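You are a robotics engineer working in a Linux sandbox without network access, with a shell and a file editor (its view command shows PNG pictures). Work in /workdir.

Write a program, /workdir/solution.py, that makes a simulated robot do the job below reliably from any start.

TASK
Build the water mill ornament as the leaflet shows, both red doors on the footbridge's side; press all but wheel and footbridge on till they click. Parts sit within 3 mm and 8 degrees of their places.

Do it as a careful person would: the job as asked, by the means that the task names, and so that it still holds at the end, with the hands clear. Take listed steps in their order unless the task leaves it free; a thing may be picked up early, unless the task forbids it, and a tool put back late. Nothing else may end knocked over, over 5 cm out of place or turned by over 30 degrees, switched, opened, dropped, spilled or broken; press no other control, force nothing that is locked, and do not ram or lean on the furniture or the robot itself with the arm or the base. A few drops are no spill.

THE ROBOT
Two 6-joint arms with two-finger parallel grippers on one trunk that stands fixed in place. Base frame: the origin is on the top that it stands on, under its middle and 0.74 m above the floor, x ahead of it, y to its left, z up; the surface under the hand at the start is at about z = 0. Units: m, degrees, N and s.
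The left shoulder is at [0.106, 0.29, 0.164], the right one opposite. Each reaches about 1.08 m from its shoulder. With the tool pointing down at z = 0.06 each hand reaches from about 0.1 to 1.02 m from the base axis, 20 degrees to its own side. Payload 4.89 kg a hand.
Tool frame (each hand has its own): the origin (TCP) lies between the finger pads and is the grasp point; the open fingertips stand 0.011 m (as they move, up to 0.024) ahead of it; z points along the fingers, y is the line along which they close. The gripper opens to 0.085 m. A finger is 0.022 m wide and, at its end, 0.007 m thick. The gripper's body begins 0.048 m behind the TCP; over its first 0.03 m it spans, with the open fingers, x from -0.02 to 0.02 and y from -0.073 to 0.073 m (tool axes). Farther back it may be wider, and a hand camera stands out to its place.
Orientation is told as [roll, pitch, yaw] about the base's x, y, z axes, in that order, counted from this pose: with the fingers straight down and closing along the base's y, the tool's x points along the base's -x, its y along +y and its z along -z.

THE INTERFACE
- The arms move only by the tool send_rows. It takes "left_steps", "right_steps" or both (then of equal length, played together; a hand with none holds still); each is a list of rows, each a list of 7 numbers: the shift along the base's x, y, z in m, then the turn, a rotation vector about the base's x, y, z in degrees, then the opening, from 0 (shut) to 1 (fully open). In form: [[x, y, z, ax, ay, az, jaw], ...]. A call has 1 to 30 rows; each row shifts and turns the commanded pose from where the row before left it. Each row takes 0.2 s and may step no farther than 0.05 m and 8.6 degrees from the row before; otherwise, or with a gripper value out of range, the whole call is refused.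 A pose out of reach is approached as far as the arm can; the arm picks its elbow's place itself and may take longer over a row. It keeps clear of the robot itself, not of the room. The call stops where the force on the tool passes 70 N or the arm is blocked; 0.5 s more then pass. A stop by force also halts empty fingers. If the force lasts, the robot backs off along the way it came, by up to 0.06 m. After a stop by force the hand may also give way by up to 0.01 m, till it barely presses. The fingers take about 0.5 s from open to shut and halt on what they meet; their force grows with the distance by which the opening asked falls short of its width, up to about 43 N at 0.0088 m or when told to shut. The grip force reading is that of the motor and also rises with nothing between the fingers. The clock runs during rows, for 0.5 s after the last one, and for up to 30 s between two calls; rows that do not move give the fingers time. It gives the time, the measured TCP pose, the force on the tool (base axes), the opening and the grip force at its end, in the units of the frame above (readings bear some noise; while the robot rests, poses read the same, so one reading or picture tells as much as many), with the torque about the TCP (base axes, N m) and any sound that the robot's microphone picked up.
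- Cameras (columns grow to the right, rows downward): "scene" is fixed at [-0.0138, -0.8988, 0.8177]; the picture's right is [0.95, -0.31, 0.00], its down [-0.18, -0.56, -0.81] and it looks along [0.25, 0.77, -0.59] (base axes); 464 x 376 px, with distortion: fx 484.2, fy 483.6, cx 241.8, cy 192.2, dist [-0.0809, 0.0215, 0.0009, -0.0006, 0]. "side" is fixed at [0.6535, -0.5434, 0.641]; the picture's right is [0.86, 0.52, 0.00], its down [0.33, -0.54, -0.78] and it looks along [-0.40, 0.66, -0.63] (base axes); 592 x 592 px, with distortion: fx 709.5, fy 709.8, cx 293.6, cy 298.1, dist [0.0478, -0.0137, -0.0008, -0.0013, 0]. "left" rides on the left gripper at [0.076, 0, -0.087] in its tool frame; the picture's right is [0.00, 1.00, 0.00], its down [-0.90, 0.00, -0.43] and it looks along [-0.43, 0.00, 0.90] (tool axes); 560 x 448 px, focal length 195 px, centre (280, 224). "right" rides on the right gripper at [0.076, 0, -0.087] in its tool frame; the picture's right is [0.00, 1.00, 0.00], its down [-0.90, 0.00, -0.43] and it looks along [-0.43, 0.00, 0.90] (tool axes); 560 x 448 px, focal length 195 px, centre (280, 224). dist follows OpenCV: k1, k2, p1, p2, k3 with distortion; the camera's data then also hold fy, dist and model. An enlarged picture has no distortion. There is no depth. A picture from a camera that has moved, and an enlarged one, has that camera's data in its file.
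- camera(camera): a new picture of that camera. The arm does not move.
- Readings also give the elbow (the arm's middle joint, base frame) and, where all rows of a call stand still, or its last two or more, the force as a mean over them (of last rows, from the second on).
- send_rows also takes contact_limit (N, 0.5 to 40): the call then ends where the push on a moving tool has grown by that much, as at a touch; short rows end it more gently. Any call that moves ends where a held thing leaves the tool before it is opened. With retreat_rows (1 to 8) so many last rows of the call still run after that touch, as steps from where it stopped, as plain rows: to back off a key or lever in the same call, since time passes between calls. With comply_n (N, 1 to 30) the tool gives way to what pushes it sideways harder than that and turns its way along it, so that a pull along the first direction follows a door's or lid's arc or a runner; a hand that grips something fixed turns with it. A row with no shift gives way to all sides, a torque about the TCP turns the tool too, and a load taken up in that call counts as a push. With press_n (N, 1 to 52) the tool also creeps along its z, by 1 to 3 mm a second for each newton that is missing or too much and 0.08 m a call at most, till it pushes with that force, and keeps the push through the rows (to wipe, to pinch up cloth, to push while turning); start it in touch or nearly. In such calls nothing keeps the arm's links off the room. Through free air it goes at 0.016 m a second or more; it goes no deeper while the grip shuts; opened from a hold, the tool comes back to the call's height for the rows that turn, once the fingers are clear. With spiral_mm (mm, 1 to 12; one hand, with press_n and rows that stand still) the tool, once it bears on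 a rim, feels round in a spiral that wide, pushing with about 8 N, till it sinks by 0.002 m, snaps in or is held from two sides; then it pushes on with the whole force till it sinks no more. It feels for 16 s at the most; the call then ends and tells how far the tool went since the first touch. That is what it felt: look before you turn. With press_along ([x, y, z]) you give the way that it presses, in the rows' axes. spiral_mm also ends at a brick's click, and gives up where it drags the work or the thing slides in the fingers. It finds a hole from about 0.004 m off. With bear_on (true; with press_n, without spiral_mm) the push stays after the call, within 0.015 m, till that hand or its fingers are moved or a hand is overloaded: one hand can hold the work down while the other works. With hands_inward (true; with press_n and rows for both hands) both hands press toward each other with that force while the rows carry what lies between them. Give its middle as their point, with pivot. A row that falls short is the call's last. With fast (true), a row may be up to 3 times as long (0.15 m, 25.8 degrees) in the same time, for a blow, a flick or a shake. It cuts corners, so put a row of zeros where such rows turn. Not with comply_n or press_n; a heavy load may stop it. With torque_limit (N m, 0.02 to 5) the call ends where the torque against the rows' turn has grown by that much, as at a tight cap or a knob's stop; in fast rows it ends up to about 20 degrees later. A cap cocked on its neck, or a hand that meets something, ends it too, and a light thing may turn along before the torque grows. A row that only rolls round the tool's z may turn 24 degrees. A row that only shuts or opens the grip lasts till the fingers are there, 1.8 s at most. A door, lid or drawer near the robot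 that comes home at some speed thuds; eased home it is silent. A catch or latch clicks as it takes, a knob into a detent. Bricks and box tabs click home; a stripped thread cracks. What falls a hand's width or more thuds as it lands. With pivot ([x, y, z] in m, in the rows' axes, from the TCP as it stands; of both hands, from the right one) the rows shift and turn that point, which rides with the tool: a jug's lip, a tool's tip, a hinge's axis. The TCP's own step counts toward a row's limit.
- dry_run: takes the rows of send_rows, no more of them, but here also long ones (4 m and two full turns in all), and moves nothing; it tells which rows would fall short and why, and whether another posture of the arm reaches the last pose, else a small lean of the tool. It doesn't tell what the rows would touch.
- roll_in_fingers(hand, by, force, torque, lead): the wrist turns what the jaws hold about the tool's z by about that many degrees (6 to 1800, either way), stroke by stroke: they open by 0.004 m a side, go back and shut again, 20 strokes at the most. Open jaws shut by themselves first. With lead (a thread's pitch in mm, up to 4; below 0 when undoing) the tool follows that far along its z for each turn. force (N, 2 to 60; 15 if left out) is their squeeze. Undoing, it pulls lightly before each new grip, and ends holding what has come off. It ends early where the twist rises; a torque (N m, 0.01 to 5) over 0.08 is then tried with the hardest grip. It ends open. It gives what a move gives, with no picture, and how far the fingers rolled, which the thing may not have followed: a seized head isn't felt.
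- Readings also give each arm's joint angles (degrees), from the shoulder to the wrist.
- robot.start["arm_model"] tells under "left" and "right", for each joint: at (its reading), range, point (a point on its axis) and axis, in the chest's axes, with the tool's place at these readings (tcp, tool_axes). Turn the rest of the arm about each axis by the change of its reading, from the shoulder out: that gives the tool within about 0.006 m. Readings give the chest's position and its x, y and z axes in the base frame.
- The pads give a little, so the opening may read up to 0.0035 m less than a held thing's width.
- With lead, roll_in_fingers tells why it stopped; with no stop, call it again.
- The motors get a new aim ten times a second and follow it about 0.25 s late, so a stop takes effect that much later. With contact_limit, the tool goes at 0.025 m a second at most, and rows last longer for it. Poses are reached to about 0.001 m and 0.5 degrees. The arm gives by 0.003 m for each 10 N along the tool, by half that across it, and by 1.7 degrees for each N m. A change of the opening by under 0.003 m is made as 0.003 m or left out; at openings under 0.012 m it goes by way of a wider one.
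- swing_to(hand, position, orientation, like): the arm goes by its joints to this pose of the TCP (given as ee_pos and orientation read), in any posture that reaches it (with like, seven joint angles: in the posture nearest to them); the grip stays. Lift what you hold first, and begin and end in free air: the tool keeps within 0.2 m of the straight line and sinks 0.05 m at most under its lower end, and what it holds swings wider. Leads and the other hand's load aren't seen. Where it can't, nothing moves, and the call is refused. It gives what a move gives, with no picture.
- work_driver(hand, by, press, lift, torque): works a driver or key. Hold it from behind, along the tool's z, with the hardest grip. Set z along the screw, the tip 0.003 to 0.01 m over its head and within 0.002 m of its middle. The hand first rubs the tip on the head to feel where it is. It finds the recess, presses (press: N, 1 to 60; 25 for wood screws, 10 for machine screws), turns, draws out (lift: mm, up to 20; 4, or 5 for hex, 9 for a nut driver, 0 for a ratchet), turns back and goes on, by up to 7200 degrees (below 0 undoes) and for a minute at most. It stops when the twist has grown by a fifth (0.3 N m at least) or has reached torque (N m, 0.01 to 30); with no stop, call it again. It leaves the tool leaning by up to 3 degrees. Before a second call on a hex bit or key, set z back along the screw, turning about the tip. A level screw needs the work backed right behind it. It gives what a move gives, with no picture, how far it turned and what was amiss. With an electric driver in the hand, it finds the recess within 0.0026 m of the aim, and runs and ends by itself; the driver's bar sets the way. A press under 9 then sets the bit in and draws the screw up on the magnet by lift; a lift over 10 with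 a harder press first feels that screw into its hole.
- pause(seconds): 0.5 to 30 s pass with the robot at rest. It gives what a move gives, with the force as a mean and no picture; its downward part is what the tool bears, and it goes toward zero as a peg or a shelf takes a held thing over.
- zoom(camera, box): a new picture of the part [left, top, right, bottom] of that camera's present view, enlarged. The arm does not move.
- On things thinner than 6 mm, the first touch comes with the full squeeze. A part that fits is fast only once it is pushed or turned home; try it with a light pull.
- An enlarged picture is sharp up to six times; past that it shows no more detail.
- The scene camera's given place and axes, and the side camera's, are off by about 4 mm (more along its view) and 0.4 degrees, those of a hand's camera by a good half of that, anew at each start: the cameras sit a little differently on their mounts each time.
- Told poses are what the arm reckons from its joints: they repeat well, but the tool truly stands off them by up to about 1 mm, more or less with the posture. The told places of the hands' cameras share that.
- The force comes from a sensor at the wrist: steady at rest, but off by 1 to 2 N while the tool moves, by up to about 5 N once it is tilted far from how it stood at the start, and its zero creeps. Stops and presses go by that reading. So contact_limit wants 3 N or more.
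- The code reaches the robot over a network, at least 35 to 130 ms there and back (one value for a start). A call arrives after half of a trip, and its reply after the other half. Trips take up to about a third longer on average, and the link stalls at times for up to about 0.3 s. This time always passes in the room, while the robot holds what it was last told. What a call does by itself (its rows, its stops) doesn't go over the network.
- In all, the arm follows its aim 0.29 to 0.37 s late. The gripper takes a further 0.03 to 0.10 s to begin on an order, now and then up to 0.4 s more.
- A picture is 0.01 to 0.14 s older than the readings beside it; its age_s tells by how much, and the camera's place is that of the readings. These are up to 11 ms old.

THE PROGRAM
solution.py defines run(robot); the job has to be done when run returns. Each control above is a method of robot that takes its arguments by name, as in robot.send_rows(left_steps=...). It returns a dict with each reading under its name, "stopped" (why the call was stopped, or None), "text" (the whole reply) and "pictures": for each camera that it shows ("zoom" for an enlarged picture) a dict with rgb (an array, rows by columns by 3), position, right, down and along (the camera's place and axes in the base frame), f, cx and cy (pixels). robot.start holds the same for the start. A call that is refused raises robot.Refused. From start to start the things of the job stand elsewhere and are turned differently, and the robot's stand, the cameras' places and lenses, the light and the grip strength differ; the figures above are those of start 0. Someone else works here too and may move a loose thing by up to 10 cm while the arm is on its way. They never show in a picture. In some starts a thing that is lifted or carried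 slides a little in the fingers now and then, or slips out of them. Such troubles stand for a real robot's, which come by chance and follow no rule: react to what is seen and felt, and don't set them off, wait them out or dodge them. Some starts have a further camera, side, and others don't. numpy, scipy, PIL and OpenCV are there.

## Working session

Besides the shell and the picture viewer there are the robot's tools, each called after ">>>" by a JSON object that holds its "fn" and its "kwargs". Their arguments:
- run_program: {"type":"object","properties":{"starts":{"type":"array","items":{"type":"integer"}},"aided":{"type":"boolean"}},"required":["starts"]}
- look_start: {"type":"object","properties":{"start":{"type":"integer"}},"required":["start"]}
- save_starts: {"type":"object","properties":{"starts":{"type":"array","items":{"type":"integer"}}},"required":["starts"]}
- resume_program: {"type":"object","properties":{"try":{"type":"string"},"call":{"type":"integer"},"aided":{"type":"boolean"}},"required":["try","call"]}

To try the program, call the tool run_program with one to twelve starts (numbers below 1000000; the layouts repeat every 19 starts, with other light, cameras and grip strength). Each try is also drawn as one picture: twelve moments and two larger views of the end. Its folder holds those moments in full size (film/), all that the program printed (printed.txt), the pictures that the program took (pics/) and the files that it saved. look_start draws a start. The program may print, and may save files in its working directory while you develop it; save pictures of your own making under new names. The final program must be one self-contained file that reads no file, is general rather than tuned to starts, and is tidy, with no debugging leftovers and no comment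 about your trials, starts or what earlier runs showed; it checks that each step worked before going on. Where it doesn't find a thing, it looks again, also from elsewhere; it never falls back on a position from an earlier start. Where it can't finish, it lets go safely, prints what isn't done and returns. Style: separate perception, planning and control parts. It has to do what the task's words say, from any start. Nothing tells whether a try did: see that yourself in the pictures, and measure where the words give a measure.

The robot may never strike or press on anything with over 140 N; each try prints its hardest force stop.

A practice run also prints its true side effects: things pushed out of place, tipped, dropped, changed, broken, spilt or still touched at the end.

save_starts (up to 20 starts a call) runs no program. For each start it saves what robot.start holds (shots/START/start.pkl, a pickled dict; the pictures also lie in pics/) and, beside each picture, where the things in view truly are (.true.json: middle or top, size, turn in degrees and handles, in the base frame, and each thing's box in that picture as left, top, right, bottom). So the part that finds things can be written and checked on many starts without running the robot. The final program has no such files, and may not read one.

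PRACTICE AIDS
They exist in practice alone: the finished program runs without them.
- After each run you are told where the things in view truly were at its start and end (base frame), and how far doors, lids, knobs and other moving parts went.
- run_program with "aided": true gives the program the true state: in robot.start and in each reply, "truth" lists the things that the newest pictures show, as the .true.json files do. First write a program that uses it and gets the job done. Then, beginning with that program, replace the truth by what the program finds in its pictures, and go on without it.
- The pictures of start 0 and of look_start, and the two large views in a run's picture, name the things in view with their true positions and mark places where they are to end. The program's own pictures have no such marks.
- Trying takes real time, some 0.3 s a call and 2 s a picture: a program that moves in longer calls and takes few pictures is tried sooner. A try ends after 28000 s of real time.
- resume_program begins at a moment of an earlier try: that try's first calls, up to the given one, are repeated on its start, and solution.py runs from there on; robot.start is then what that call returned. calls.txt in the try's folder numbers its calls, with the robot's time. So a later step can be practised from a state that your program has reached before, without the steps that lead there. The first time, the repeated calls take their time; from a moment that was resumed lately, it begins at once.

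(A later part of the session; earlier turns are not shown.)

```bash
cd /workdir && cat src/25_gripper* src/30_fit* src/35_anyhow*
```

```text
def fingertip(opening):
    """How far the fingertips stand ahead of the TCP."""
    return float(np.sqrt(0.0571 ** 2 - (opening / 2 - 0.005) ** 2) - 0.0325)


@functools.lru_cache(maxsize=None)
def gripper_solids(opening_mm):
    """Pads, finger backs, linkage, body and the box on it, in the tool's frame."""
    half, tip = opening_mm / 2, fingertip(opening_mm * MM) / MM
    knee_y, knee_z = np.interp(half, (0, 25, 42.7), (63, 68, 69)), np.interp(half, (0, 25, 42.7), (-66, -77, -88))
    solids = []
    for s in (-1, 1):
        pad = [(half, tip), (half + 7.4, tip), (half, tip - 37.5), (half + 7.4, tip - 37.5)]
        back = [(half + 7, tip - 7), (half + 13.2, tip - 10), (half + 7, tip - 40), (half + 14.5, tip - 40)]
        outer = [(half + 10, tip - 38), (half + 30, tip - 45), (half + 34, tip - 52), (knee_y, knee_z),
                 (knee_y - 4, knee_z - 5), (30, -95)]
        inner = [(half, tip - 40), (half + 12, tip - 38), (half + 14, tip - 46), (7, -84), (20, -84)]
        for profile, width in ((pad, 11), (back, 8), (outer, 14), (inner, 18)):
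            solids.append(Solid([(x, s * y, z) for x in (-width, width) for y, z in profile]))
    palm = [(x, s * y, z) for x in (-19, 19) for s in (-1, 1) for y, z in ((17, -45), (41, -79), (38, -100))]
    return solids + [Solid(palm), lathe([(38, -96), (42, -200)], sides=12), box((-53, -36), (-18, 18), (-118, -82))]


@functools.lru_cache(maxsize=None)
def gripper_shape(opening_mm):
    """What the hand's camera can see of the hand."""
    return Shape(gripper_solids(opening_mm))


@functools.lru_cache(maxsize=None)
def hand_shape(opening_mm):
    """The whole hand, with its camera."""
    camera = [box((62, 97), (-12, 12), (-113, -79)), box((36, 62), (-12, 12), (-125, -96))]
    return Shape(gripper_solids(opening_mm) + camera, spacing=3.0)
# ---------------------------------------------------------------------------
# Perception: pictures and the fitting of shapes to their edges
# ---------------------------------------------------------------------------

# Hues are (log red/green, log blue/green) less those of the board: a range and its width.
PAINTS = {
    "board": ((0.0, 0.0), (0.0, 0.0), 0.035), "table": ((0.27, -0.32), (0.35, -0.41), 0.04),
    "paper": ((0.17, -0.16), (0.22, -0.23), 0.04), "rock": ((0.20, -0.21), (0.225, -0.25), 0.03),
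    "water": ((-0.16, 0.09), (-0.31, 0.14), 0.035), "grey": ((0.13, -0.11), (0.17, -0.18), 0.032),
    "cream": ((0.19, -0.23), (0.22, -0.29), 0.03), "red": ((0.72, -0.22), (1.2, -0.42), 0.09),
    "crimson": ((0.6, -0.07), (1.3, -0.25), 0.08), "brown": ((0.40, -0.22), (0.64, -0.46), 0.06),
    "wood": ((0.39, -0.32), (0.46, -0.46), 0.035), "ochre": ((0.38, -0.46), (0.47, -0.72), 0.04),
    "orange": ((0.58, -0.5), (0.74, -0.84), 0.06), "blue": ((-0.27, 0.2), (-0.48, 0.31), 0.045),
    "green": ((-0.15, -0.4), (-0.45, -1.1), 0.14), "door": ((0.55, -0.11), (1.1, -0.3), 0.1),
}


def blurred(image, size):
    return cv2.GaussianBlur(image, (0, 0), size)


def slopes_of(rgb):
    """Brightness gradients of the three channels, in units of the picture's grain."""
    tone = blurred(np.sqrt(rgb.astype(np.float32) + 4.0), 0.9)
    across, down = cv2.Scharr(tone, cv2.CV_32F, 1, 0), cv2.Scharr(tone, cv2.CV_32F, 0, 1)
    grain = max(float(np.median(np.sqrt((across ** 2 + down ** 2).sum(2)))), 0.4)
    return across / grain, down / grain


def hues_of(rgb):
    tone = np.log(blurred(rgb.astype(np.float32), 1.0) + 6.0)
    return tone[..., ::2] - tone[..., 1:2]


class View:
    """One picture with the pose of its camera and the bodies that may stand in the way."""

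    def __init__(self, picture, tool, mount, tint, screens=()):
        self.rgb = np.asarray(picture["rgb"])
        self.f, self.centre = picture["f"], np.array([picture["cx"], picture["cy"]]) - 0.5
        self.tool, self.camera = tool, tool @ mount
        self.tint, self.screens = tint, list(screens)
        self.slopes, self.hues, self.likenesses = slopes_of(self.rgb), hues_of(self.rgb), {}
        self.glare = cv2.blur(self.rgb[..., :2], (3, 3)).max(2) > 248

    def among(self, bodies):
        """The same view with further bodies in the way."""
        view = copy.copy(self)
        view.screens = self.screens + list(bodies)
        return view

    def pixels(self, points):
        local = self.camera.inverse()(points)
        return local[..., :2] / np.maximum(local[..., 2:], 1e-3) * self.f + self.centre

    def at_height(self, pixels, z):
        """The points at that height which show at these pixels."""
        flat = (np.asarray(pixels) - self.centre) / self.f
        rays = np.concatenate([flat, np.ones_like(flat[..., :1])], -1) @ self.camera.R.T
        return self.camera.p + rays * (z - self.camera.p[2]) / np.minimum(rays[..., 2:], -0.05)

    def inside(self, pixels, margin=0):
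        rows, columns = self.rgb.shape[:2]
        return ((pixels >= margin) & (pixels <= [columns - 1 - margin, rows - 1 - margin])).all(-1)

    def shows(self, points, margin=0):
        shown = self.inside(self.pixels(points), margin)
        shown[shown] = in_sight(points[shown], self.camera.p, self.screens)
        return shown

    def likeness(self, paint):
        """How much each pixel looks like that paint, from 0 to 1. Glare makes any paint look paler."""
        if paint not in self.likenesses:
            start, end, width = map(np.float32, PAINTS[paint])
            offset, span = self.hues - np.float32(self.tint) - start, end - start
            offset -= np.clip(offset @ span / max(span @ span, 1e-9), 0, 1)[..., None] * span
            offset[self.glare & (offset[..., 0] < 0), 0] *= 0.2
            offset[self.glare & (offset[..., 1] > 0), 1] *= 0.2
            self.likenesses[paint] = 1 / (1 + ((offset ** 2).sum(2) / (1.5 * width) ** 2) ** 2)
        return self.likenesses[paint]

    def paint_or_ground(self, paint):
        """From 1 where a pixel looks like that paint to -1 where it looks like the board or the table."""
        return self.likeness(paint) - np.maximum(self.likeness("board"), self.likeness("table"))


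def in_sight(points, eye, screens):
    free = np.ones(len(points), bool)
    for shape, pose in screens:
        back = pose.inverse()
        free[free] = ~shape.hides(back(points[free]), back(eye))
    return free


def sample(image, pixels):
    pixels = np.asarray(pixels, np.float32)
    return cv2.remap(image, pixels[..., 0], pixels[..., 1], cv2.INTER_LINEAR, borderMode=cv2.BORDER_REPLICATE)


class Probes:
    """Short scans across the edges that a shape at a pose should show in one view."""

    def __init__(self, shape, pose, view, reach, skip=1):
        index = shape.edges_seen_from(pose.inverse()(view.camera.p))[::skip]
        points = pose(shape.edges.points[index])
        keep = view.shows(points, margin=4)
        self.index, self.points = index[keep], points[keep]
        self.weights = shape.edges.weights[self.index]
        self.at = view.pixels(self.points)
        along = view.pixels(self.points + 0.1 * MM * shape.edges.tangents[self.index] @ pose.R.T) - self.at
        along /= np.maximum(np.linalg.norm(along, axis=1), 1e-9)[:, None]
        self.normal = np.c_[-along[:, 1], along[:, 0]]
        local = view.camera.inverse()(self.points)
        slant = -(self.normal * local[:, :2]).sum(1) / local[:, 2]
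        self.pull = np.c_[self.normal, slant] @ view.camera.R.T
        self.scale = view.f / local[:, 2]
        self.view = view
        if len(self.index):
            self._scan(reach, along)

    def _scan(self, reach, along):
        half = int(np.clip(np.ceil(reach * np.median(self.scale)), 3, 110))
        steps = np.arange(-half, half + 1)
        grid = self.at[:, None] + steps[None, :, None] * self.normal[:, None]
        across, down = (sample(g, grid) for g in self.view.slopes)
        crossing = across * self.normal[:, None, :1] + down * self.normal[:, None, 1:]
        running = across * along[:, None, :1] + down * along[:, None, 1:]
        slope = np.linalg.norm(crossing, axis=2)
        before, here, after = slope[:, :-2], slope[:, 1:-1], slope[:, 2:]
        clear = np.maximum(here - 1.5 * np.linalg.norm(running, axis=2)[:, 1:-1] - 1.0, 0.0)
        self.strength = np.where((here > before) & (here >= after), clear / (clear + 3.0), 0.0)
        fine = 0.5 * (before - after) / np.minimum(before - 2 * here + after, -1e-6)
        self.offsets = (steps[1:-1] + np.clip(fine, -0.5, 0.5)) / self.scale[:, None]

    def nearest(self, shift, width):
        """Offset and merit of the best picture edge near each probe, once it is moved by `shift`."""
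        width = np.maximum(width, 0.6 / self.scale)[:, None]
        merit = self.strength * np.exp(-0.5 * ((self.offsets - shift[:, None]) / width) ** 2)
        best = merit.argmax(1)[:, None]
        return np.take_along_axis(self.offsets, best, 1)[:, 0], np.take_along_axis(merit, best, 1)[:, 0]

    def scores(self, shifts, width):
        """Summed merit for many trial shifts (trials by probes) at once."""
        spread = max(width * float(np.median(self.scale)), 0.8)
        bell = -0.5 * (np.arange(-int(3 * spread), int(3 * spread) + 1)[None] / spread) ** 2
        table = np.exp(ndimage.grey_dilation(np.log(self.strength + 1e-4), structure=bell, mode="constant", cval=-9))
        table = np.pad(table - 0.5 * table.mean(1, keepdims=True), ((0, 0), (1, 1)))
        column = np.rint(shifts * self.scale).astype(int) + table.shape[1] // 2
        return table[np.arange(len(table)), np.clip(column, 0, table.shape[1] - 1)] @ self.weights

    def rates(self, pivot):
        """How each probe's edge moves with a shift of the shape and a turn about the pivot."""
        return np.c_[self.pull, np.cross(self.points - pivot, self.pull)]


def paint_match(shape, pose, view, shifts=np.zeros((1, 3)), skip=1):
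    """For each paint of a shape (rows) and each shift: the area that shows in that paint less the area
    that should and does not. Also the area that should."""
    swatches, eye = shape.swatches, pose.inverse()(view.camera.p)
    sight = eye - swatches.points
    areas = (sight * swatches.normals).sum(1) / np.linalg.norm(sight, axis=1) * swatches.area * skip
    index = np.flatnonzero(areas > 0)[::skip]
    index = index[~shape.hides(swatches.points[index], eye)]
    index = index[view.shows(pose(swatches.points[index]))]
    slides = view.pixels(pose(shape.middle) + shifts) - view.pixels(pose(shape.middle))
    evidence, area = np.zeros((len(shape.paints), len(shifts))), np.zeros(len(shape.paints))
    for row, paint in enumerate(shape.paints):
        own = index[swatches.paints[index] == paint]
        if len(own):
            pixels = view.pixels(pose(swatches.points[own]))[None] + slides[:, None]
            evidence[row], area[row] = (2 * sample(view.likeness(paint), pixels) - 1) @ areas[own], areas[own].sum()
    return evidence, area


def paint_tally(shape, pose, views):
    """Evidence and area of each paint, summed over the views."""
    matches = [paint_match(shape, pose, view) for view in views]
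    return sum(evidence[:, 0] for evidence, _ in matches), sum(area for _, area in matches)


def agreement(shape, pose, views):
    """From 1 where the shape shows wholly in its own paints to -1 where it does not at all."""
    evidence, area = paint_tally(shape, pose, views)
    return evidence.sum() / (area.sum() + 20 * MM ** 2)


def moved(pose, twist, pivot):
    return pose.turned(Rotation.from_rotvec(twist[3:]).as_matrix(), pivot).shifted(twist[:3])


def freedom(shift_mm, turn_degrees, axes=np.eye(3)):
    """How far a pose may be off, along and about the given axes, as a matrix of twists."""
    spread = np.zeros((6, 6))
    spread[:3, :3] = axes * np.multiply(shift_mm, MM)
    spread[3:, 3:] = axes * np.radians(turn_degrees)
    return spread


def search_pose(shape, pose, views, spread):
    """Coarse alignment by trying many poses within the spread."""
    rng = np.random.default_rng(0)
    for shrink in (1.0, 0.4):
        pivot = pose(shape.middle)
        reach = shrink * (np.linalg.norm(spread[:3], 2) + 0.6 * shape.radius * np.linalg.norm(spread[3:], 2))
        probes = [p for p in (Probes(shape, pose, v, 2.5 * reach, skip=2) for v in views) if len(p.index)]
        if not probes:
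            return pose
        rates = [p.rates(pivot) @ spread * shrink for p in probes]
        leaders = np.zeros((1, 6))
        for scatter in (1.0, 0.4, 0.2, 0.1):
            trials = np.vstack([leaders, leaders[rng.integers(len(leaders), size=1200)]
                                + scatter * rng.standard_normal((1200, 6))])
            score = sum(p.scores(trials @ r.T, 0.25 * scatter * reach) for p, r in zip(probes, rates))
            leaders = trials[np.argsort(-score)[:12]]
        pose = moved(pose, spread @ leaders[0] * shrink, pivot)
    return pose


def refine_pose(shape, pose, views, spread, widths=(0.6, 0.35, 0.2, 0.15)):
    """Least-squares alignment to the nearest edges. Returns the pose and the share of edges found."""
    total, share = np.zeros(6), 0.0
    for width in np.multiply(widths, MM):
        pivot = pose(shape.middle)
        probes = [p for p in (Probes(shape, pose, v, 4 * width) for v in views) if len(p.index)]
        if sum(len(p.index) for p in probes) < 12:
            return pose, 0.0
        rates = [p.rates(pivot) @ spread for p in probes]
        weights = np.concatenate([p.weights for p in probes])
        all_rates, step = np.vstack(rates), np.zeros(6)
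        for _ in range(4):
            found = [p.nearest(r @ step, width) for p, r in zip(probes, rates)]
            offsets, merit = (np.concatenate(column) for column in zip(*found))
            trust = weights * merit / (0.3 * MM) ** 2
            step = np.linalg.solve(all_rates.T @ (all_rates * trust[:, None]) + np.eye(6),
                                   all_rates.T @ (trust * offsets) - total)
        total += step
        pose = moved(pose, spread @ step, pivot)
        share = float(weights @ merit / (weights.sum() + 8))
    return pose, share


def pull_of(shape, pose, view, found, share):
    """What the pose found in one view asks of another pose: the probes, their weights and their weighted offsets."""
    probes = Probes(shape, found, view, 1 * MM)
    root = np.sqrt(probes.weights / max(probes.weights.sum(), 1.0) * share * 8) / (0.1 * MM)
    return probes, root[:, None], ((probes.points - pose(shape.edges.points[probes.index])) * probes.pull).sum(1) * root


def best_step(rows, offsets, spread):
    rows = np.vstack(rows) @ spread
    return spread @ np.linalg.solve(rows.T @ rows + np.eye(len(spread)), rows.T @ np.concatenate(offsets))


def fit_pose(shape, pose, views, spread):
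    """The best pose within the spread and the share of edges found. Each of several views may be a little off."""
    pose = search_pose(shape, pose, views, spread)
    if len(views) == 1:
        return refine_pose(shape, pose, views, spread)
    for align, leeway in ((fit_pose, 1.3), (refine_pose, 0.5)):
        seen = [align(shape, pose, [view], freedom((leeway, leeway, 0.01), leeway, view.camera.R)) for view in views]
        pulls, pivot = [pull_of(shape, pose, view, *fit) for view, fit in zip(views, seen)], pose(shape.middle)
        rows = [0.3 * probes.rates(pivot) * root for probes, root, _ in pulls]
        pose = moved(pose, best_step(rows, [0.3 * offsets for _, _, offsets in pulls], spread), pivot)
    return pose, float(np.mean([share for _, share in seen]))


def fit_mount(shape, pose, views, mount, spread):
    """The camera's place on the hand and the shape's pose that make all the views agree."""
    pulls = [pull_of(shape, pose, view, *fit_pose(shape, pose, [view], freedom(3.5, 1.0))) for view in views]
    pivot = pose(shape.middle)
    rows = [np.c_[probes.rates(pivot), -probes.rates(view.camera.p) @ np.kron(np.eye(2), view.tool.R)] * root
            for view, (probes, root, _) in zip(views, pulls)]
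    step = best_step(rows, [offsets for _, _, offsets in pulls], block_diag(spread, freedom(2.0, 0.4)))
    return moved(mount, step[6:], mount.p), moved(pose, step[:6], pivot)
# ---------------------------------------------------------------------------
# Perception: the search for a shape in any attitude
# ---------------------------------------------------------------------------

BEARINGS_ALL_ROUND = Rotation.random(400, 0).apply(EZ)
FLIPS = Rotation.create_group("O")


@functools.lru_cache(maxsize=None)
def aspects(shape):
    """For each bearing all round: some of the edge samples and of the swatches that show from there."""
    rng, swatches, edges, faces = np.random.default_rng(0), shape.swatches, [], []
    draw = lambda index, weights, count: index[np.searchsorted(np.cumsum(weights) / weights.sum(), rng.random(count))]
    for bearing in BEARINGS_ALL_ROUND:
        eye = shape.middle + 0.3 * bearing
        shown = shape.edges_seen_from(eye)
        edges.append(draw(shown, shape.edges.weights[shown], 64))
        shown = np.flatnonzero((swatches.normals @ bearing > 0) & (swatches.paints == shape.solids[0].paint))
        shown = shown[~shape.hides(swatches.points[shown], eye)]
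        faces.append(draw(shown, swatches.normals[shown] @ bearing, 32))
    return np.array(edges), np.array(faces)


def edge_maps(view, blur):
    """For eight directions: how clear an edge runs that way within `blur` pixels, less the clutter round about."""
    (across, down), maps = view.slopes, []
    disc = cv2.getStructuringElement(cv2.MORPH_ELLIPSE, (int(blur) | 1,) * 2)
    for angle in np.arange(8, dtype=np.float32) * np.pi / 8:
        crossing = np.linalg.norm(down * np.cos(angle) - across * np.sin(angle), axis=2)
        running = np.linalg.norm(across * np.cos(angle) + down * np.sin(angle), axis=2)
        clear = np.maximum(crossing - 2 * running - 1.5, 0)
        near = blurred(cv2.dilate(clear / (clear + 4), disc), blur / 2)
        maps.append(near - 0.5 * cv2.blur(near, (int(8 * blur),) * 2))
    return np.array(maps)


def rough_merits(shape, attitudes, middles, view, maps):
    """How well the edges and colours of a view bear out each of many poses."""
    R, (edges, faces) = attitudes.as_matrix(), aspects(shape)
    aspect = (attitudes.inv().apply(view.camera.p - middles) @ BEARINGS_ALL_ROUND.T).argmax(1)
    pixels = lambda points: view.pixels((points - shape.middle) @ R.transpose(0, 2, 1) + middles[:, None])
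    points = shape.edges.points[edges[aspect]]
    at = pixels(points)
    along = pixels(points + MM * shape.edges.tangents[edges[aspect]]) - at
    direction = np.rint(np.arctan2(along[..., 1], along[..., 0]) * 8 / np.pi).astype(int) % 8
    column, row = np.clip(np.rint(at).astype(int), 0, np.subtract(maps.shape[:0:-1], 1)).transpose(2, 0, 1)
    paint = sample(view.paint_or_ground(shape.solids[0].paint), pixels(shape.swatches.points[faces[aspect]]))
    return (maps[direction, row, column] * view.inside(at)).mean(1) + 0.4 * paint.mean(1)


def search_anyhow(shape, middle, views):
    """The best few poses in any attitude with their middle near that point, by many climbs from random starts."""
    rng = np.random.default_rng(0)
    attitudes, middles = Rotation.random(4000, rng), middle + 0.008 * rng.standard_normal((4000, 3))
    for coarseness, climbers in ((0.1, 250), (0.06, 120), (0.04, 60), (0.025, 30)):
        step = coarseness * shape.radius
        maps = [edge_maps(view, step * view.f / np.linalg.norm(middle - view.camera.p)) for view in views]
        merit = lambda *poses: sum(rough_merits(shape, *poses, *pair) for pair in zip(views, maps))
        order = np.argsort(-merit(attitudes, middles))[:climbers]
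        attitudes = Rotation.concatenate([attitudes[order]] + [attitudes[k] * FLIPS for k in order[:2]])
        middles = np.vstack([middles[order], np.repeat(middles[order[:2]], len(FLIPS), 0)])
        count = len(middles)
        for scatter in (1.0, 0.8, 0.6, 0.45, 0.3):
            twists = scatter * rng.standard_normal((16, count, 6)) * (np.arange(16) > 0)[:, None, None]
            twists, index = twists.reshape(-1, 6), np.tile(np.arange(count), 16)
            attitudes = Rotation.from_rotvec(1.6 * coarseness * twists[:, 3:]) * attitudes[index]
            middles = middles[index] + 0.8 * step * twists[:, :3]
            best = merit(attitudes, middles).reshape(16, count).argmax(0) * count + np.arange(count)
            attitudes, middles = attitudes[best], middles[best]
    order = np.argsort(-merit(attitudes, middles))
    return [Pose(at - R @ shape.middle, R) for R, at in zip(attitudes[order].as_matrix(), middles[order])]
```

```bash
cd /workdir && cat src/40_scene*
```

```text
# ---------------------------------------------------------------------------
# Perception: finding things in an overview
# ---------------------------------------------------------------------------

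Guess = collections.namedtuple("Guess", "pose oddity spread")
Verdict = collections.namedtuple("Verdict", "merit share pose spread")
AT_REST = freedom((1.5, 1.5, 0.01), (0.02, 0.02, 3))
ROUGHLY = freedom((2, 2, 0.5), (1.5, 1.5, 3))
ANYHOW = freedom((2, 2, 2), (5, 5, 3))
BOARD_ASTRAY = freedom((3, 3, 0.05), (0.01, 0.01, 0.5))
SHRINK = 3


class Whereabouts(dict):
    """The poses of the parts that have been found."""

    def __missing__(self, part):
        raise Setback(f"the {part.name} is not in sight")


class Scene:
    """What is known of the things on the table."""

    def __init__(self):
        self.board = self.leaflet = None
        self.clutter = []
        self.poses, self.exact = Whereabouts(), set()
        self.built, self.clicked = [], set()
        self.misses = collections.defaultdict(list)  # where a close look has not found a part

    def seat(self, part):
        return self.poses[BASE] @ Pose(np.multiply(part.seat, MM), turn(EZ, part.twist))

    def place(self, part, pose, exact=False):
        """Notes a new pose; what is built on the base goes along with it."""
        self.poses[part] = pose
        (self.exact.add if exact else self.exact.discard)(part)
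        self.poses.update({built: self.seat(built) for built in self.built if BASE in self.poses})

    def forget(self, part):
        """Drops a pose that has proved wrong; without the base, what is built on it has none either."""
        for lost in [part] + (self.built if part is BASE else []):
            self.poses.pop(lost, None)
            self.exact.discard(lost)
        if part in self.built:
            self.built.remove(part)

    def knows_all_but(self, left_out):
        return all(part in self.poses for part in [BASE, WHEEL_REST] + STEPS if part is not left_out)

    def loose_parts(self):
        return [part for part in STEPS if part in self.poses and part not in self.built]

    def parts(self, *left_out):
        return [(part.shape, pose) for part, pose in self.poses.items() if part not in left_out]

    def fixtures(self):
        return [(TRUNK, Pose()), (WALLS, Pose(self.board.p)), (BOARD, self.board), (LEAFLET, self.leaflet)] + self.clutter

    def bodies(self, *left_out):
        return self.fixtures() + self.parts(*left_out)

    def tallest(self, *left_out):
        """Height of the tallest part; what is built counts even while the base's place is unknown."""
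        tops = [pose(shape.corners)[:, 2].max() for shape, pose in self.parts(*left_out)]
        return max([0.08] + tops + [BOARD_TOP + part.seat[2] * MM + part.shape.high[2] for part in self.built])

    def board_margin(self, points):
        """How far inside the board's edges these points lie."""
        return (BOARD.high - np.abs(self.board.inverse()(points)))[..., :2].min(-1)

    def floor(self, part, point):
        """Height of what a part whose middle is over this point would lie on."""
        if part is not BASE and BASE in self.poses:
            over = self.poses[BASE].inverse()(point) * [1, 1, 0] + 0.5 * ROCK_TOP * MM * EZ
            if BASE.shape.distances(over[None])[0] < 0:
                return self.poses[BASE](over * [1, 1, 2])[2]
        return BOARD_TOP if self.board_margin(point) > -3 * MM or part is BASE else 0.0

    def set_down(self, part, attitude, point):
        """The part's pose when it lies in that attitude with its middle over the point."""
        pose = Pose(point - attitude @ part.shape.middle, attitude)
        return pose.shifted((self.floor(part, point) - pose(part.shape.corners)[:, 2].min()) * EZ)

    def lying_flat(self, base):
        return self.set_down(BASE, turn(EZ, heading(base.R[:, 0])), base(BASE.shape.middle))

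    def misfit(self, part):
        """Distance and angle between a part and its seat."""
        pose, seat = self.poses[part], self.seat(part)
        if part.axle is not None and not part.leafy:
            axles = pose.R @ part.axle, seat.R @ part.axle
            return pose.gap(seat)[0], min(angle_between(axles[0], same @ axles[1]) for same in part.same)
        return min((pose.gap(seat @ Pose(R=same)) for same in part.same), key=lambda gap: gap[1])

    def is_seated(self, part):
        """Parts that click stand a little proud until they are pressed."""
        distance, angle = self.misfit(part)
        return distance < (4.0 if part.push else 2.2) * MM and angle < 6


def find_tint(view):
    """The board's hue in this camera's pictures: the bluest that covers a good part of the picture."""
    hues = view.hues[view.rgb[..., 1] > 40]
    counts, levels, _ = np.histogram2d(*hues.T, bins=100, range=[(-0.5, 0.5)] * 2)
    common = levels[np.argwhere(49 * ndimage.uniform_filter(counts, 7) > 0.03 * view.rgb[..., 1].size)]
    if not len(common):
        raise Setback("the board is not in sight")
    tint = common[np.argmax(common @ [-1, 1])]
    for _ in range(3):
        tint = np.median(hues[np.linalg.norm(hues - tint, axis=1) < 0.06], 0)
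    return tint


def find_board(view):
    """The board's pose, its y axis pointing away from the robot."""
    mask = cv2.morphologyEx(np.uint8(view.likeness("board") > 0.5), cv2.MORPH_OPEN, np.ones((3, 3)))
    labels, _ = ndimage.label(mask)
    sizes = np.bincount(labels[labels > 0], minlength=2)
    points = view.at_height(np.argwhere(sizes[labels] > 0.1 * sizes.max())[:, ::-1], BOARD_TOP)[:, :2]
    points = points[np.linalg.norm(points - np.median(points, 0), axis=1) < 1.4 * BOARD.radius]
    centre, sides, angle = cv2.minAreaRect(np.float32(points))
    if np.abs(np.sort(sides)[::-1] - 2 * BOARD.high[:2]).max() > 0.03:
        raise Setback("the board is not wholly in sight")
    yaw = (angle + (90 if sides[0] < sides[1] else 0)) % 180 - 180
    return fit_pose(BOARD, Pose((*centre, 0), turn(EZ, yaw)), [view], BOARD_ASTRAY)[0]


def find_leaflet(view, board):
    """The pose of the leaflet's foot, the line beyond the board where the paper begins; None if there is none."""
    step = 1.5 * MM
    grid = np.dstack([*np.meshgrid(np.arange(-0.33, 0.33, step), np.arange(0.14, 0.3, step)), np.zeros((107, 440))])
    found = []
    for yaw in range(-8, 9):
        frame = board @ Pose(R=turn(EZ, yaw))
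        paper = sample(view.likeness("paper"), view.pixels(frame(grid)))
        rise = ndimage.uniform_filter(paper[2:] - paper[:-2], (1, round(2 * LEAFLET.high[0] / step)), mode="constant")
        row, column = np.unravel_index(rise.argmax(), rise.shape)
        found.append((rise.max(), frame @ Pose(grid[row + 1, column])))
    strength, pose = max(found, key=first)
    return pose if strength > 0.2 else None


def refit_fixtures(scene, view):
    scene.board = fit_pose(BOARD, scene.board, [view], BOARD_ASTRAY)[0]
    scene.leaflet = find_leaflet(view, scene.board) or scene.leaflet


def find_clutter(view, board):
    """Mounds that stand for whatever large, coloured things lie beside the board."""
    step = 3 * MM
    across, along = np.meshgrid(np.arange(-0.6, 0.6, step), np.arange(-0.2, 0.25, step))
    grid = board(np.dstack([across, along, 0 * along]))
    plain = np.max([view.likeness(paint) for paint in ("table", "board", "rock", "grey")], 0)
    odd = (sample(plain, view.pixels(grid)) < 0.1) & (np.abs(across) > BOARD.high[0] + 0.01)
    odd[odd] = view.shows(grid[odd])
    labels, count = ndimage.label(ndimage.binary_opening(odd, np.ones((3, 3))))
    mounds = []
    for foot in (grid[labels == label] for label in range(1, count + 1)):
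        if len(foot) * step ** 2 > 0.006:
            foot = foot[ConvexHull(foot[:, :2]).vertices]
            top = (foot + foot.mean(0)) / 2 + 0.09 * EZ
            mounds.append((Shape([Solid(np.vstack([foot, top]) / MM)], spacing=6.0), Pose()))
    return mounds


def shrunk(image):
    return cv2.resize(image, None, fx=1 / SHRINK, fy=1 / SHRINK, interpolation=cv2.INTER_AREA)


def paint_patches(part, view):
    """How much a patch of the part's paint and size stands out from its surroundings, and that size in pixels."""
    likeness = shrunk(view.likeness("water" if part is BASE else part.shape.solids[0].paint))
    size = min(0.3 * part.shape.radius, 0.012) * view.f / view.camera.p[2] / SHRINK
    return blurred(likeness, size) - 1.3 * blurred(likeness, 3 * size), size


def edge_patches(part, view, scene):
    """How thick the straight edges lie that nothing known accounts for, the more where the part's paint shows; and the scale."""
    known = np.zeros(view.rgb.shape[:2], np.uint8)
    pixels = lambda points: np.int32(np.clip(view.pixels(points), -9000, 9000))
    for shape, pose in view.screens + scene.clutter + [(LEAFLET, scene.leaflet), (BOARD, scene.board)]:
        if shape in (BOARD, BASE.shape):
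            ends = [edge[:2] for solid in shape.solids for edge in solid.edges] + [line[:2] for line in shape.lines]
            cv2.polylines(known, pixels(pose(ends)), False, 1)
        else:
            for solid in shape.solids:
                cv2.fillConvexPoly(known, cv2.convexHull(pixels(pose(solid.corners))), 1)
    free = cv2.dilate(known, np.ones((11, 11))) == 0
    across, down = view.slopes
    straightness = np.hypot(*(blurred(term.sum(2) * free, 3) for term in (across ** 2 - down ** 2, 2 * across * down)))
    edges = np.clip(np.sqrt(straightness) / 3 - 1, 0, 1)
    size = 0.4 * part.shape.radius * view.f / view.camera.p[2] / SHRINK
    paint = blurred(shrunk(view.likeness(part.shape.solids[0].paint) * free), size)
    return blurred(shrunk(edges), size) * (0.15 + paint) * 6, size


def likely_places(part, view, scene, standout, size):
    """The few points on the table where a map of the picture has its highest peaks."""
    peaks = np.argwhere((standout == ndimage.maximum_filter(standout, int(4 * size) | 1)) & (standout > 0.05))
    pixels = (peaks[np.argsort(-standout[tuple(peaks.T)]), ::-1] + 0.5) * SHRINK
    pixels, half = pixels[view.inside(pixels, 2 * size * SHRINK)], min(part.shape.high - part.shape.low) / 2
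    points = [view.at_height(pixel, scene.floor(part, view.at_height(pixel, 2 * BOARD_TOP + half)) + half) for pixel in pixels]
    points = np.reshape(points, (-1, 3))
    plausible = in_sight(points, view.camera.p, view.screens + scene.fixtures()) & (scene.board_margin(points) > -0.3)
    for miss in scene.misses[part]:
        plausible &= np.linalg.norm(points - miss, axis=1) > 0.03
    return points[plausible][:3]


def slide(part, pose, view, reach):
    """How well the picture's colours bear out the best level shift of a pose, and the shifted pose."""
    shifts = reach * np.array(list(itertools.product(np.linspace(-1, 1, 9), np.linspace(-1, 1, 9), [0])))
    evidence = paint_match(part.shape, pose, view, shifts, skip=3)[0].sum(0)
    return evidence.max(), pose.shifted(shifts[evidence.argmax()])


def guesses_at(part, points, view, scene):
    """The poses at rest near these points that suit the colours best, each with how unusual it is."""
    radius, found = part.shape.radius, []
    for point, rest in itertools.product(points, part.rests if part in STEPS else part.rests[:1]):
        _, pose = max((slide(part, scene.set_down(part, spin @ rest, point), view, 0.35 * radius)
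                       for spin in turns(EZ, 24)), key=first)
        evidence, pose = max((slide(part, pose.turned(turn(EZ, yaw), pose(part.shape.middle)), view, 0.08 * radius)
                              for yaw in (-5, 0, 5)), key=first)
        found.append((evidence, scene.set_down(part, pose.R, pose(part.shape.middle))))
    guesses = [Guess(pose, 0.0 if part.axle is EZ or (pose.R[2, 2] > 0.99 and part is not WHEEL) else 0.08, AT_REST)
               for evidence, pose in sorted(found, key=first, reverse=True)[:5] if evidence > 0]
    if part is WHEEL and WHEEL_REST in scene.poses:
        cradled = scene.poses[WHEEL_REST] @ WHEEL_ON_REST
        guesses += [Guess(Pose(cradled.p, turn(EZ, heading(cradled.R[:, k]))), 0.0, ANYHOW) for k in (0, 1)]
    return guesses


def odd_guesses_at(part, point, views, scene):
    """Poses near a point, each with another side up, for a part that has fallen and may lean on something."""
    height = scene.floor(part, point) + min(part.shape.high - part.shape.low) / 2 + 4 * MM
    middle = views[0].at_height(views[0].pixels(point), height) if len(views) == 1 else np.r_[point[:2], height]
    twins, poses = [same @ spin for same in part.same for spin in part.spins], []
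    for pose in search_anyhow(part.shape, middle, views):
        if len(poses) < 4 and all(angle_between(pose.R[2], twin @ other.R[2]) > 12 for other in poses for twin in twins):
            poses.append(pose)
    return [Guess(pose, 0.14, freedom(1.2, 2.5)) for pose in poses]


def best_guess(part, guesses, views):
    """The verdict on the guess that the views bear out best, once fitted to them; None if they bear out none."""
    fits = [(guess, *fit_pose(part.shape, guess.pose, views, guess.spread)) for guess in guesses]
    tallies = [np.sum(paint_tally(part.shape, pose, views), 1) for _, pose, _ in fits]
    verdicts = [Verdict(share + 0.5 * evidence / max(area for _, area in tallies) - guess.oddity, share, pose, guess.spread)
                for (guess, pose, share), (evidence, area) in zip(fits, tallies)
                if is_borne_out(share, evidence / (area + 20 * MM ** 2))]
    return max(verdicts, key=first, default=None)


def is_borne_out(share, colours):
    return share > 0.14 and colours > -0.45 and share + 0.25 * colours > 0.29


def locate(part, view, scene):
    """The part's pose, or None where the overview does not show it."""
    places = likely_places(part, view, scene, *paint_patches(part, view))
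    guesses = [guess._replace(spread=ROUGHLY) for guess in guesses_at(part, places, view, scene)]
    best = best_guess(part, guesses, [view])
    if best is None and part in STEPS:
        places = likely_places(part, view, scene, *edge_patches(part, view, scene))
        best = best_guess(part, [guess for place in places for guess in odd_guesses_at(part, place, [view], scene)], [view])
    return best and best.pose


def still_there(part, pose, view):
    """False where the overview shows the part's place and the part is not in it."""
    evidence, area = np.sum(paint_tally(part.shape, pose, [view]), 1)
    if area < 0.25 * part.shape.radius ** 2:
        return True
    better, _ = slide(part, pose, view, 0.012)
    return evidence > 0 and evidence > better - 0.3 * area


def revise(scene, view, parts):
    """Brings what is known of these parts up to date with an overview."""
    for part in parts:
        if part in scene.poses and part not in scene.clicked:
            if not still_there(part, scene.poses[part], view.among(scene.parts(part))):
                scene.forget(part)
    for part in parts:
        if part not in scene.poses and part not in scene.built:
            pose = locate(part, view.among(scene.parts()), scene)
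            if pose:
                scene.place(part, pose)


def mount_from_base(scene, views, mount):
    """The camera's place on the hand, the base's pose, and whether it lay flat, which fixes the heights."""
    views = [view.among((part.shape, scene.poses[part]) for part in scene.built) for view in views]
    pose, _ = fit_pose(BASE.shape, scene.poses[BASE], views[:1], freedom((4, 4, 3), (3, 3, 1.5)))
    found, pose = fit_mount(BASE.shape, pose, views, mount, freedom((4, 4, 3), (2, 2, 2)))
    flat = angle_between(pose.R[:, 2], EZ) < 1.2
    if flat:
        found, pose = fit_mount(BASE.shape, scene.lying_flat(pose), views, mount, freedom((3, 3, 0.05), (0.05, 0.05, 2)))
    for view in views:
        view.camera = view.tool @ found
    if min(refine_pose(BASE.shape, pose, [view], freedom(0.3, 0.2))[1] for view in views) < 0.22:
        scene.forget(BASE)
        raise Setback("the views of the base do not agree")
    return found, pose, flat


def identify(part, views, scene):
    """The part's exact pose from close views of its known place, and whether the way round is certain."""
    known = scene.poses[part]
    guesses = [Guess(known, 0.1, ANYHOW)] + guesses_at(part, [known(part.shape.middle)], views[0], scene)
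    best = best_guess(part, guesses, views)
    if part is not BASE and (best is None or best.share < 0.45):
        best = best_guess(part, guesses + odd_guesses_at(part, known(part.shape.middle), views, scene), views)
    if best is None:
        return None, False
    verdicts = []
    for alike in part.alike:
        twin = best.pose @ Pose().turned(alike, part.shape.middle)
        pose, share = fit_pose(part.shape, twin, views, best.spread)
        evidence, area = paint_tally(part.shape, pose, views)
        weakest = (evidence / (area + 40 * MM ** 2)).min()
        verdicts.append((share + (weakest if len(area) > 1 else 0), weakest, pose))
    (merit, weakest, pose), *others = sorted(verdicts, key=first, reverse=True)
    if part.leafy:
        pose = with_leaves_fitted(part, pose, views)
    may_lie_on_its_mark = abs(pose.R[2, 2]) < 0.9
    return pose, not others or (merit > others[0][0] + 0.08 and weakest > (-0.1 if may_lie_on_its_mark else 0))


def with_leaves_fitted(part, pose, views):
    """The plant's pose, turned about its stem to suit the leaves."""
    for spins in (np.arange(0, 360, 6), np.arange(-9, 9.1, 1)):
        poses = [pose @ Pose(R=turn(EZ, spin)) for spin in spins]
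        scores = np.array([paint_tally(part.shape, turned, views)[0].sum() for turned in poses])
        pose = poses[ndimage.gaussian_filter1d(scores, 1.0).argmax()]
    return pose


def pinpoint(part, pose, view):
    """A known pose, put right sideways by one close view; None if the part is no longer there."""
    spread = freedom((1.5, 1.5, 0.01), (0.01, 0.01, 0.8))
    near, far = refine_pose(part.shape, pose, [view], spread), fit_pose(part.shape, pose, [view], spread)
    found, share = far if far[1] > near[1] + 0.04 else near
    fits = is_borne_out(share, 1.0 if part is BASE else agreement(part.shape, found, [view]))
    return found if fits and found.gap(pose)[0] < 4.5 * MM else None


def has_gone(part, pose, view):
    """Whether the view shows the bare board where the part was."""
    points = pose(part.shape.swatches.points[::4])
    points = points[view.shows(points)]
    return len(points) > SWATCHES / 16 and sample(view.likeness("board"), view.pixels(points)[None]).mean() > 0.6


def as_gripped(grip, held):
    """A part's pose in the tool's frame once the pads have centred and squared it."""
    middle = held(grip.tool.backed(-0.7 * fingertip(grip.width * MM)).p)
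    return held.turned(swing(held.R @ grip.tool.R[:, 1], EY), middle).shifted(-middle[1] * EY)


def between_pads(part, grip, held):
    pad = np.array(list(itertools.product(np.arange(-10, 11, 2), [grip.width / 2 - 1.5], np.arange(-36, 0, 2)))) * MM
    return part.shape.distances(held.inverse()(pad + fingertip(grip.width * MM) * EZ)).min() < 0


def place_in_hand(part, grip, held, view):
    """Where a gripped part sits in the hand: as it was taken, unless the picture clearly shows it has slid."""
    pose, into_tool, closing = view.tool @ held, view.tool.inverse(), view.tool.R[:, 1]
    across = unit(np.cross(closing, EZ))
    up = np.cross(across, closing)
    spread = freedom((0.5, 0.2, 2.0), (0.3, 4.0, 0.3), np.c_[across, closing, up])
    starts = [pose.shifted(-drop * up) for drop in np.arange(0, 0.04, 4 * MM)]
    fits = [refine_pose(part.shape, pose, [view], freedom(0.25, 0.4))]
    fits += [fit_pose(part.shape, start, [view], spread) for start in starts if between_pads(part, grip, into_tool @ start)]
    tallies = np.array([np.sum(paint_tally(part.shape, found, [view]), 1)
                        / np.sum((found(part.shape.middle) - view.camera.p) ** 2) for found, _ in fits])
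    merits = [share for _, share in fits] + tallies[:, 0] / max(tallies[:, 1].max(), 1e-6)
    return into_tool @ fits[merits.argmax()][0] if merits.max() > merits[0] + 0.13 else held
```

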